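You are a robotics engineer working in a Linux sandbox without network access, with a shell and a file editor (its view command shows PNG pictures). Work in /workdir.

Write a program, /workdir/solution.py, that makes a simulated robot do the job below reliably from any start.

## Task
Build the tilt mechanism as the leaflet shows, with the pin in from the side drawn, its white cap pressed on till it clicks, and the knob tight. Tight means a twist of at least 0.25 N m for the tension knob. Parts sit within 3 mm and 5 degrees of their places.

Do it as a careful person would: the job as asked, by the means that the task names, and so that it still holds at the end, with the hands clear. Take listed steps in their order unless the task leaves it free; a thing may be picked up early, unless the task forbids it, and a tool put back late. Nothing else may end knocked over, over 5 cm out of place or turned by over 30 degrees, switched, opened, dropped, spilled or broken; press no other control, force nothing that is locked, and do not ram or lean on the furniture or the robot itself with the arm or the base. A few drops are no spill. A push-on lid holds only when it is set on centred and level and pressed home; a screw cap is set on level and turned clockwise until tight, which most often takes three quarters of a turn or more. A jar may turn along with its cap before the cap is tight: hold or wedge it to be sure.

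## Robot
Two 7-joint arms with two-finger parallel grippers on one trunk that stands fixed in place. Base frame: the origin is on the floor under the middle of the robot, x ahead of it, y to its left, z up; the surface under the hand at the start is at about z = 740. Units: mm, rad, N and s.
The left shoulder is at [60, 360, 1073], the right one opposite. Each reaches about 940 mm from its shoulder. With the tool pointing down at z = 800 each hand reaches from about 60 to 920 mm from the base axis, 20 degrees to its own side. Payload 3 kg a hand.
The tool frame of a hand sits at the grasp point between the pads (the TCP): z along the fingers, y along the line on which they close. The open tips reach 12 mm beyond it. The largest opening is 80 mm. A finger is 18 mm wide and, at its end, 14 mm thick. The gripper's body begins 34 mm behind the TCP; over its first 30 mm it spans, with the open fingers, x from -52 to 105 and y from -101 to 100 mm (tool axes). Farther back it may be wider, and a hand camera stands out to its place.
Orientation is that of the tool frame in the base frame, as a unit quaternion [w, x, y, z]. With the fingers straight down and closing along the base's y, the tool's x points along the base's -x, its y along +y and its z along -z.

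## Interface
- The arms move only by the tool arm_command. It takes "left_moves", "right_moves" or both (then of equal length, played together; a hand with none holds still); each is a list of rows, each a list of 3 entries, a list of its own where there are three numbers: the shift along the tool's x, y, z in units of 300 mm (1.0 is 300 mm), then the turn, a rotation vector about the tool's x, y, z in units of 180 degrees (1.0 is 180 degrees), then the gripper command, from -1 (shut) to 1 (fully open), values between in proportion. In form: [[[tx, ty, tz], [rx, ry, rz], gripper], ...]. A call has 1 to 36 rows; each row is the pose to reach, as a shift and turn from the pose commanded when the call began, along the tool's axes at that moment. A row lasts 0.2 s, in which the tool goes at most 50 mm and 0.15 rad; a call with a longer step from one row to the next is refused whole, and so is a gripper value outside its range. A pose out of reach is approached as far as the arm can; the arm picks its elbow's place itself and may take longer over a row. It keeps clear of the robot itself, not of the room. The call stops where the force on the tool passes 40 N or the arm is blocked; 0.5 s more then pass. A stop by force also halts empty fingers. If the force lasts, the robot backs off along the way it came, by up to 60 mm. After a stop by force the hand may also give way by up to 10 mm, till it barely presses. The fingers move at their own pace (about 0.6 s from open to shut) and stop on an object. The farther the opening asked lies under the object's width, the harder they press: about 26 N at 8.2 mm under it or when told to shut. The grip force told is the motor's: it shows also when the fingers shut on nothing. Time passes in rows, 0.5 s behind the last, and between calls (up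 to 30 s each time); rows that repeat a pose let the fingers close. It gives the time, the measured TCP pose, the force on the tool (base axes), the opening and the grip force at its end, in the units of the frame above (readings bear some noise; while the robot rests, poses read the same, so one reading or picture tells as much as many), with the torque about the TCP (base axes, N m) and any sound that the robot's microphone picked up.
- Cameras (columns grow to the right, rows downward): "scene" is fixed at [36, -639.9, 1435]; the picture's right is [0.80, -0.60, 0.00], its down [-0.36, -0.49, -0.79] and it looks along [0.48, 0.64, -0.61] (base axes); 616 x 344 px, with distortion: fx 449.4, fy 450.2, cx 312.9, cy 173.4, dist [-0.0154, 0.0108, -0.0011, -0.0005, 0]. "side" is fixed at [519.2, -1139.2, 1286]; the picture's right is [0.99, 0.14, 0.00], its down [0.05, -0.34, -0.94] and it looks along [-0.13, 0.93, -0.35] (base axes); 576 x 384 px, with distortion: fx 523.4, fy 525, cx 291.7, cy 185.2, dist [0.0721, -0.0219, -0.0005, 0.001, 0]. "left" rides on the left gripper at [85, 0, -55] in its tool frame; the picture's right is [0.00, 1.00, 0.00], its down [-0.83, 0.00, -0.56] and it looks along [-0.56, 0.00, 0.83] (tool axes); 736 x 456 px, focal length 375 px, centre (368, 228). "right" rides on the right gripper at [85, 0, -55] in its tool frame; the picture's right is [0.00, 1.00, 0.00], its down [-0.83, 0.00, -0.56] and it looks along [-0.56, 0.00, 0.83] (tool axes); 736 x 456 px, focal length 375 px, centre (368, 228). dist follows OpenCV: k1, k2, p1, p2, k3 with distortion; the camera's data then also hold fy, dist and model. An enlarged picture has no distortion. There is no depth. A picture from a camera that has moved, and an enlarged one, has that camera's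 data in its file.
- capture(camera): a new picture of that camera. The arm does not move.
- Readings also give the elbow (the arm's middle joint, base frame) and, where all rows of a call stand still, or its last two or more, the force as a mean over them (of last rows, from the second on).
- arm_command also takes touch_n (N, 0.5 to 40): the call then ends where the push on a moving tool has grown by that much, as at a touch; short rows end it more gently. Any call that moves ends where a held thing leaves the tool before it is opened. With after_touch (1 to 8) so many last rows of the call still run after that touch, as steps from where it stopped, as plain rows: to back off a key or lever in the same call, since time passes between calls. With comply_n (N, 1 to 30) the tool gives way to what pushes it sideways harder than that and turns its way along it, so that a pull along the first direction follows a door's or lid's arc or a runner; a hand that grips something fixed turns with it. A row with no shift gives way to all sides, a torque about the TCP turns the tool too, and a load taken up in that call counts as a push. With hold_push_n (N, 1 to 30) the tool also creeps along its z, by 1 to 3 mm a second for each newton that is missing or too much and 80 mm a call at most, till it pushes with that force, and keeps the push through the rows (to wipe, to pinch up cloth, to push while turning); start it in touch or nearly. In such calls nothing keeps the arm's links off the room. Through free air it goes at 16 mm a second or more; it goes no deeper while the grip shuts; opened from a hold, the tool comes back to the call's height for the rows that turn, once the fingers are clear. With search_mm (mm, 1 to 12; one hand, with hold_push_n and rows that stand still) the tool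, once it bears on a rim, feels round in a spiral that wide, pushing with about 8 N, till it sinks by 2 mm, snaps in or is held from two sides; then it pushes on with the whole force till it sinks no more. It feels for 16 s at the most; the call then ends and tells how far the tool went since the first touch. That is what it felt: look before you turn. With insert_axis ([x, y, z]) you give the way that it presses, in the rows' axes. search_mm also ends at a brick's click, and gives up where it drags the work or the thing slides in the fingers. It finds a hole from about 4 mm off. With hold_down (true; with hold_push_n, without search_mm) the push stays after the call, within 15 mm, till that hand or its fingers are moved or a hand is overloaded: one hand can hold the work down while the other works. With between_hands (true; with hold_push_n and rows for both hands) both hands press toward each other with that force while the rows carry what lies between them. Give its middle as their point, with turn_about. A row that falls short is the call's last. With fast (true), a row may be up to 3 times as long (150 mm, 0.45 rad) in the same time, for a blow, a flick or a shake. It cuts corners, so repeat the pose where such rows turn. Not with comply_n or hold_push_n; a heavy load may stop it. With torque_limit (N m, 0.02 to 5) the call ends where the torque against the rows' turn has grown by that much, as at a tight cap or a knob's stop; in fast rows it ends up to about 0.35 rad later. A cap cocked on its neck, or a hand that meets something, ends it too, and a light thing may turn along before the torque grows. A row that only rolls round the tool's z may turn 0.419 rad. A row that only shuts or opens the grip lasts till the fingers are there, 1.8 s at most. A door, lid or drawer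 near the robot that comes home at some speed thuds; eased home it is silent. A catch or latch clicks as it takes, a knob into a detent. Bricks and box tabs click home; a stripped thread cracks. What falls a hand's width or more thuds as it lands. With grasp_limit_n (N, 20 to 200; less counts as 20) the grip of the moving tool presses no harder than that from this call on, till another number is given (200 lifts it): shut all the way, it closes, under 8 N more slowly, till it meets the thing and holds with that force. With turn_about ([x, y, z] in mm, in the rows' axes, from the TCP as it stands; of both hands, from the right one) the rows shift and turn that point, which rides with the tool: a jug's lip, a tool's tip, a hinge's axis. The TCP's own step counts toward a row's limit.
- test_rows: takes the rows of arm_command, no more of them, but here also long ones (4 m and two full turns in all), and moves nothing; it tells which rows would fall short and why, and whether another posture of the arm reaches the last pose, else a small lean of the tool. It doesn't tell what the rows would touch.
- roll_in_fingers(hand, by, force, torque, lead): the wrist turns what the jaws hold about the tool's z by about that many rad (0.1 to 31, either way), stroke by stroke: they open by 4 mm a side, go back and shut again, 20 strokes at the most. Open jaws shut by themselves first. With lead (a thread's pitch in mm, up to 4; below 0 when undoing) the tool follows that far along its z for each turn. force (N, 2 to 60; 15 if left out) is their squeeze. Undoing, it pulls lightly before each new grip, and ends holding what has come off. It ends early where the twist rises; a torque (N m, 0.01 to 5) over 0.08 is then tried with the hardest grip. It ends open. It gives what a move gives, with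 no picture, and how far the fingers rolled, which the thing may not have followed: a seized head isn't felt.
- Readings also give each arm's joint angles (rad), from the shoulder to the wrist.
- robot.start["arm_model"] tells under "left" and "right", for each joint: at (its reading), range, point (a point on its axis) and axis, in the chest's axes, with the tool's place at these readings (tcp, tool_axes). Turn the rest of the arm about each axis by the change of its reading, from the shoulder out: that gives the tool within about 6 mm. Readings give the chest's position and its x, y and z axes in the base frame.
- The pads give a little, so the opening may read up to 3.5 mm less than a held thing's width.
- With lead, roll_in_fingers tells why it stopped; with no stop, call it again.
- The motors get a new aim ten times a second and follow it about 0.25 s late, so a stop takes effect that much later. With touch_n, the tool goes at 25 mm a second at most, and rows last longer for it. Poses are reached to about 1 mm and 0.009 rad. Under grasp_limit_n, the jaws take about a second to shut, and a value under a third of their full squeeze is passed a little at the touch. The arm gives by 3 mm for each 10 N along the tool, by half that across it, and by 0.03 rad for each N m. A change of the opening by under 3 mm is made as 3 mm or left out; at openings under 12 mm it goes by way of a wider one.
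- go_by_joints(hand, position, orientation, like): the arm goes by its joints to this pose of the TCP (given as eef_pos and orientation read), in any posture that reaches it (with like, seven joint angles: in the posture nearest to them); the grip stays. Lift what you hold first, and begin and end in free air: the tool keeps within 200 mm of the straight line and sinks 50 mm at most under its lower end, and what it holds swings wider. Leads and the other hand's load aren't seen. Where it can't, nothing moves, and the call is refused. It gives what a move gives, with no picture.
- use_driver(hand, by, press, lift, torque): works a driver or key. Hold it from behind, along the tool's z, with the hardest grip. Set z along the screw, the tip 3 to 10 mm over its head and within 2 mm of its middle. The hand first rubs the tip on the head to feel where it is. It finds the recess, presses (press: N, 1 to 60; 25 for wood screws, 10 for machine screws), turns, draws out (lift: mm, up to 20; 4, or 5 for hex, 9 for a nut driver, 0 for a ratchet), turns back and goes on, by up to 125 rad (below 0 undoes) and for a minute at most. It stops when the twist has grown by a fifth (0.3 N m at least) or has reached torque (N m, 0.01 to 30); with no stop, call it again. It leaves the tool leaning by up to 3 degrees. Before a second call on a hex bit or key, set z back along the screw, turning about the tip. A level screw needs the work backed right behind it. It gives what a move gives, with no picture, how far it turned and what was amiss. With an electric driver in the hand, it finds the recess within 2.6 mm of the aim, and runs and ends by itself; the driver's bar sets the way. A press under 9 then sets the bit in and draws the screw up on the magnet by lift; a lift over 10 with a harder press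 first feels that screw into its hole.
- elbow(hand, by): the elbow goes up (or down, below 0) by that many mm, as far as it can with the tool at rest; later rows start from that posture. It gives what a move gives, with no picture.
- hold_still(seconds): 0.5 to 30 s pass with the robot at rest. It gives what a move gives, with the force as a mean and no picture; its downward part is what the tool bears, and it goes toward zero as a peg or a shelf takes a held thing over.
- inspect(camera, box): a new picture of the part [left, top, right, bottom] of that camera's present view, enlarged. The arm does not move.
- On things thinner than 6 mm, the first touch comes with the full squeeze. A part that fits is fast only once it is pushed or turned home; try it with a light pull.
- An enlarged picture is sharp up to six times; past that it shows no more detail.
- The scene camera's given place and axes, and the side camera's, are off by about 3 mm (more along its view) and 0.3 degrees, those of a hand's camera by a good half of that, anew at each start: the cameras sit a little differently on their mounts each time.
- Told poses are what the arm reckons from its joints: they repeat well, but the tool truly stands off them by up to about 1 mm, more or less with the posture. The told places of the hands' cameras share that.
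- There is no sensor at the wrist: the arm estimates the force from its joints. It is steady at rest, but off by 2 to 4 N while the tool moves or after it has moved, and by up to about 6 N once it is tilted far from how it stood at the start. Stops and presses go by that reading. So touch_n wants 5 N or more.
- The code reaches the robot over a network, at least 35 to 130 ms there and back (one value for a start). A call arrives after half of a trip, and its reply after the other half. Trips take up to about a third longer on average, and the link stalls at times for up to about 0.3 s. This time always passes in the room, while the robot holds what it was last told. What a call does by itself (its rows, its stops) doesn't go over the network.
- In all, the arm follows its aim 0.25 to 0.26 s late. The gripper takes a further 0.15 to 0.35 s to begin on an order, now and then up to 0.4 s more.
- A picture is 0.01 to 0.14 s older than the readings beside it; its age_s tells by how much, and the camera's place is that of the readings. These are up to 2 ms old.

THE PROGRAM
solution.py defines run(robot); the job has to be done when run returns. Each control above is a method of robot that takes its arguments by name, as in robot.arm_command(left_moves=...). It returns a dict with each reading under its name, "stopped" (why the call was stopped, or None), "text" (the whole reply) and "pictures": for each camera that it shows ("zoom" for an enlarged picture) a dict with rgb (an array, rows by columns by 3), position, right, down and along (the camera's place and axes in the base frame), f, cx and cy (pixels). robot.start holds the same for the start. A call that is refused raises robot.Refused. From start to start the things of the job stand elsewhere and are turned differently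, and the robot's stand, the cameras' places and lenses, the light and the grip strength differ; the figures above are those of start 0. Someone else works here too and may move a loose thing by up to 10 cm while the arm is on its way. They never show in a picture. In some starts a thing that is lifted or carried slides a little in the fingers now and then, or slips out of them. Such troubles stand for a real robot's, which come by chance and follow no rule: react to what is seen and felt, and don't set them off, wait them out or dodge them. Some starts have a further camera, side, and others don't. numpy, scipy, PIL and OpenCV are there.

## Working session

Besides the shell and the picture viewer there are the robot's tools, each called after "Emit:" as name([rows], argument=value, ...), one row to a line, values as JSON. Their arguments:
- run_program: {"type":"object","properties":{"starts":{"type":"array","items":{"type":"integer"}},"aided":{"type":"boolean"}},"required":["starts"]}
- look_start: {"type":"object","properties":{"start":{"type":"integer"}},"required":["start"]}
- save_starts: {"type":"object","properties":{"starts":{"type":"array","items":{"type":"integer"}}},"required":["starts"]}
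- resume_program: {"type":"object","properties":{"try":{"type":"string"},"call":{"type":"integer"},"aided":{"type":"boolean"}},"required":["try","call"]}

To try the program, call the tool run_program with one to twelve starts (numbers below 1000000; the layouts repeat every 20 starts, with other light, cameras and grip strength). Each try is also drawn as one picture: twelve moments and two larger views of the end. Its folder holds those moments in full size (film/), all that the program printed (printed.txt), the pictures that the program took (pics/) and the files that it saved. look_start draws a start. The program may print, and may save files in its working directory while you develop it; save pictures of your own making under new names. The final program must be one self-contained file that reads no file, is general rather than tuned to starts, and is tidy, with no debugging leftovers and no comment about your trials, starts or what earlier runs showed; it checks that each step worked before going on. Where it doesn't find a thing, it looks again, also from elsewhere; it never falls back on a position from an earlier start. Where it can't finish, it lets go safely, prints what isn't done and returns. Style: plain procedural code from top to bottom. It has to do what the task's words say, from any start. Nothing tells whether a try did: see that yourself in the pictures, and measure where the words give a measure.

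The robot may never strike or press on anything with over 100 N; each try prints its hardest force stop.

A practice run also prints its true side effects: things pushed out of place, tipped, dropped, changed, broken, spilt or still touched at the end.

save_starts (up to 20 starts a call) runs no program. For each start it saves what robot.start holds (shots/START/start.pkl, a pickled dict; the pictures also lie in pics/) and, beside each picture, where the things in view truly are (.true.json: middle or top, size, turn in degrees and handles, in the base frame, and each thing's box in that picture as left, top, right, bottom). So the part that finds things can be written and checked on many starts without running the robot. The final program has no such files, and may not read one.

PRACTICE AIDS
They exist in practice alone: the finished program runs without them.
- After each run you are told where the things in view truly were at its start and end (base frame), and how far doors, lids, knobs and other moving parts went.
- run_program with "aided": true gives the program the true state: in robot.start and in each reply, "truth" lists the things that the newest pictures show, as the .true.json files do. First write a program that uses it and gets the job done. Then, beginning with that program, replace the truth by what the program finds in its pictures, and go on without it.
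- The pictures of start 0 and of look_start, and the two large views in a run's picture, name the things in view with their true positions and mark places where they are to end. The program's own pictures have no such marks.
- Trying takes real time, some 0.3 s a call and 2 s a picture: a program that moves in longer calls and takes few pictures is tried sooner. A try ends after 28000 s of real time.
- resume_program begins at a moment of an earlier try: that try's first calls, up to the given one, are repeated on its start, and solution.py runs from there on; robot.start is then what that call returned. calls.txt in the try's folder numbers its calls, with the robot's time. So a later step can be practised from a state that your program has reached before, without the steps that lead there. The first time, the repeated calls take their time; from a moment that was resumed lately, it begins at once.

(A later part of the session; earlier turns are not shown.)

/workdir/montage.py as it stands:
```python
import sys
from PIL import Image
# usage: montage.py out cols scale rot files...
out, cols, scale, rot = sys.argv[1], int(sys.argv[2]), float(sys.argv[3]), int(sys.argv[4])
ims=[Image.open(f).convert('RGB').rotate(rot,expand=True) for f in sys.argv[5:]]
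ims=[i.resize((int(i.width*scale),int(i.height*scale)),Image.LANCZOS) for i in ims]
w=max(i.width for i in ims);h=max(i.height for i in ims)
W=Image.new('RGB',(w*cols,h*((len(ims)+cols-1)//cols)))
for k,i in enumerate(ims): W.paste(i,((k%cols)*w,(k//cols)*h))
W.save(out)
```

View /workdir/runs/055_start511/film.png

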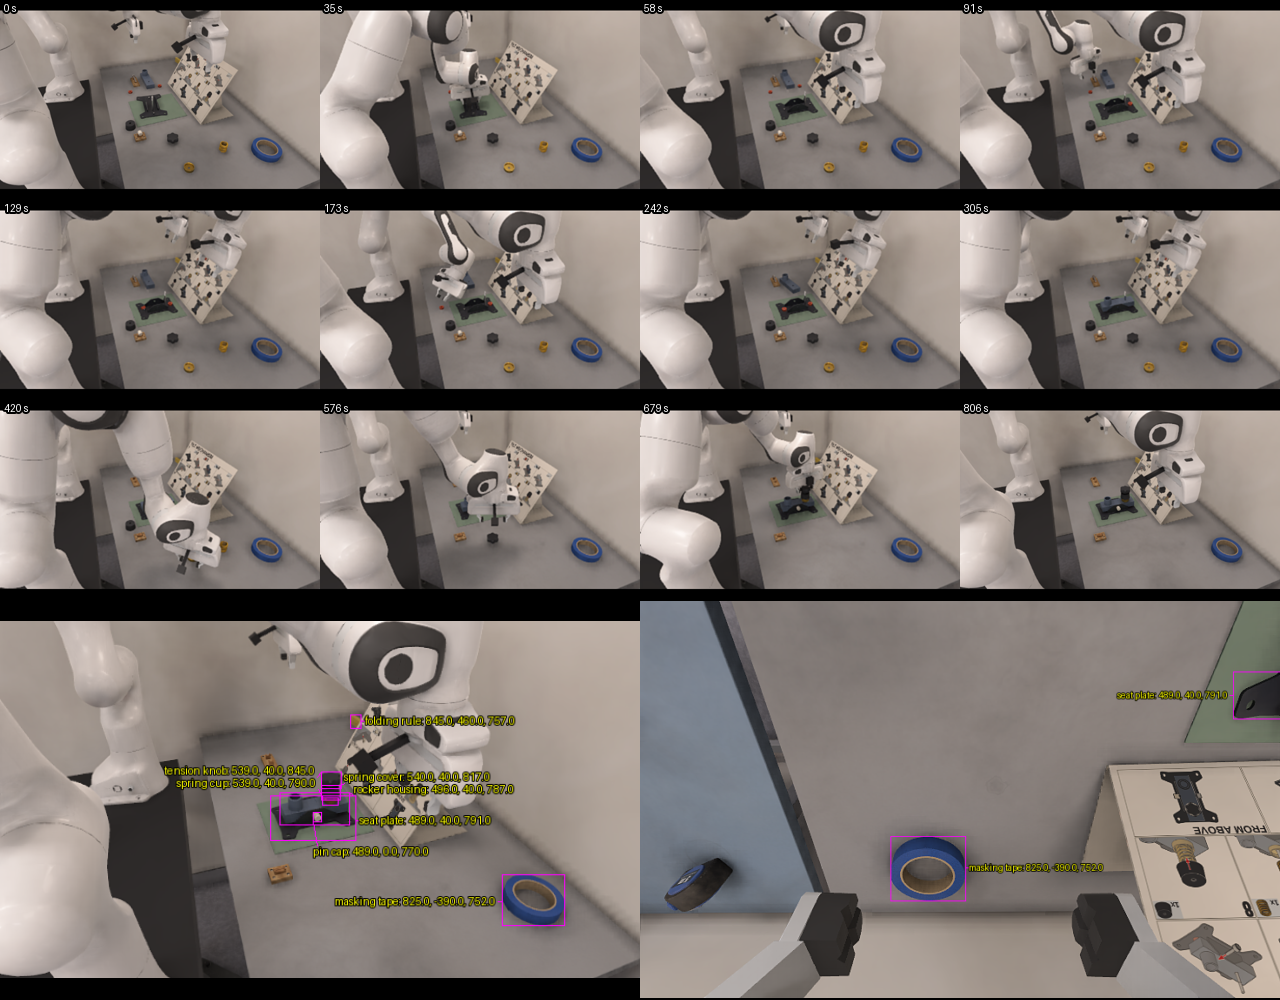

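```bash
cd /workdir && P=runs/055_start511/pics; F=$(ls $P/*.png | awk -F/ '{n=substr($NF,1,3)+0; if (n>=78 && n<=200) print}'); echo $F | sed "s#$P/##g"; python montage.py m.png 7 0.3 180 $F
```

```text
084_zoom.png 085_zoom.png 089_zoom.png 090_zoom.png 097_zoom.png 098_zoom.png 101_zoom.png 103_left.png 107_zoom.png 120_zoom.png 121_zoom.png 122_zoom.png 132_left.png 133_zoom.png 134_zoom.png 135_zoom.png 136_right.png 137_zoom.png 138_zoom.png 142_left.png 143_zoom.png 144_zoom.png 145_right.png 149_zoom.png 150_left.png 154_zoom.png 162_zoom.png 171_zoom.png 172_left.png 173_zoom.png 177_zoom.png 186_zoom.png 187_zoom.png 195_zoom.png 196_zoom.png
```

View /workdir/m.png

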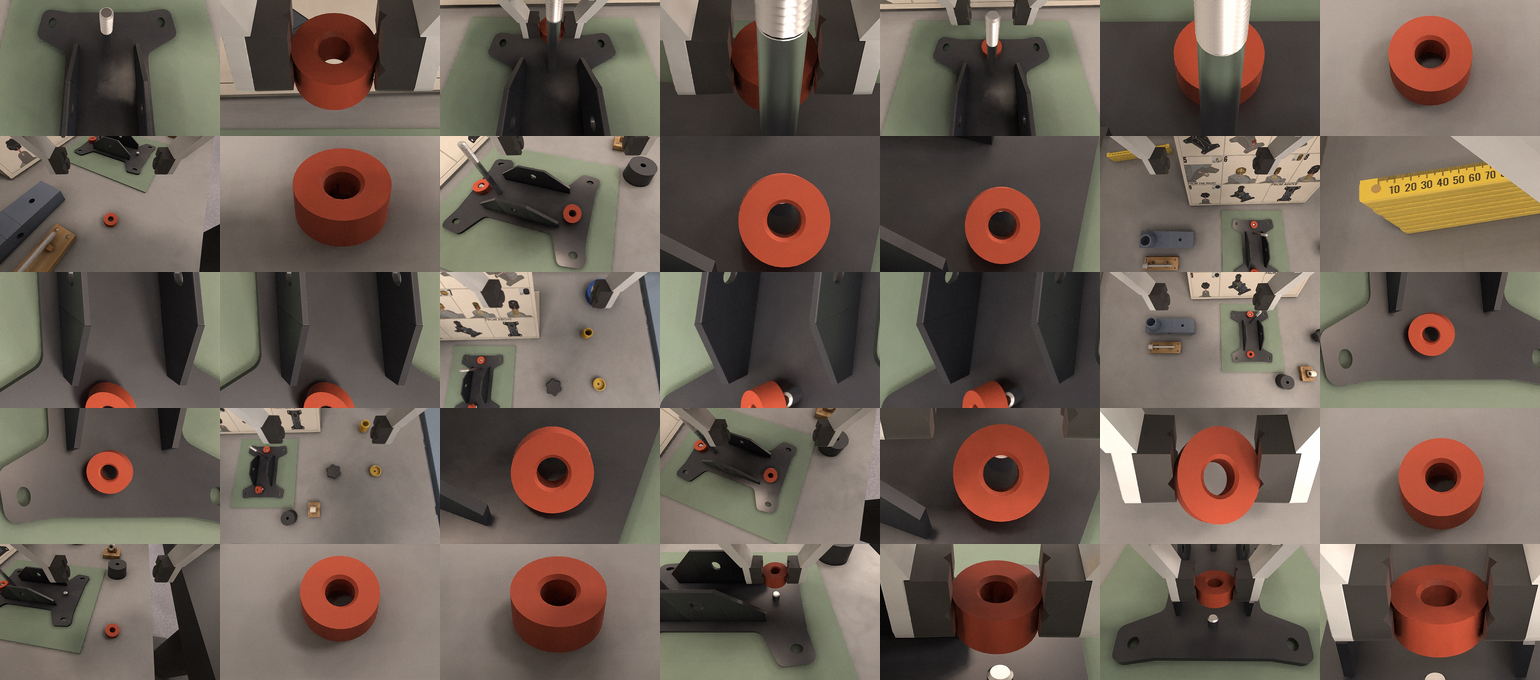

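```bash
cd /workdir && cmp solution.py final_054.py && echo same && grep -cE "open\(|pickle|imwrite|truth" solution.py; cat runs/05[45]_*/printed.txt | grep -c "slipped out"; grep -l "slipped out" runs/05[45]_*/printed.txt | wc -l; grep -lE "not under the hand|not where it was" runs/05[45]_*/printed.txt | wc -l; grep -l "mechanism is built" runs/05[45]_*/printed.txt | wc -l
```

```text
same
0
19
11
4
24
```

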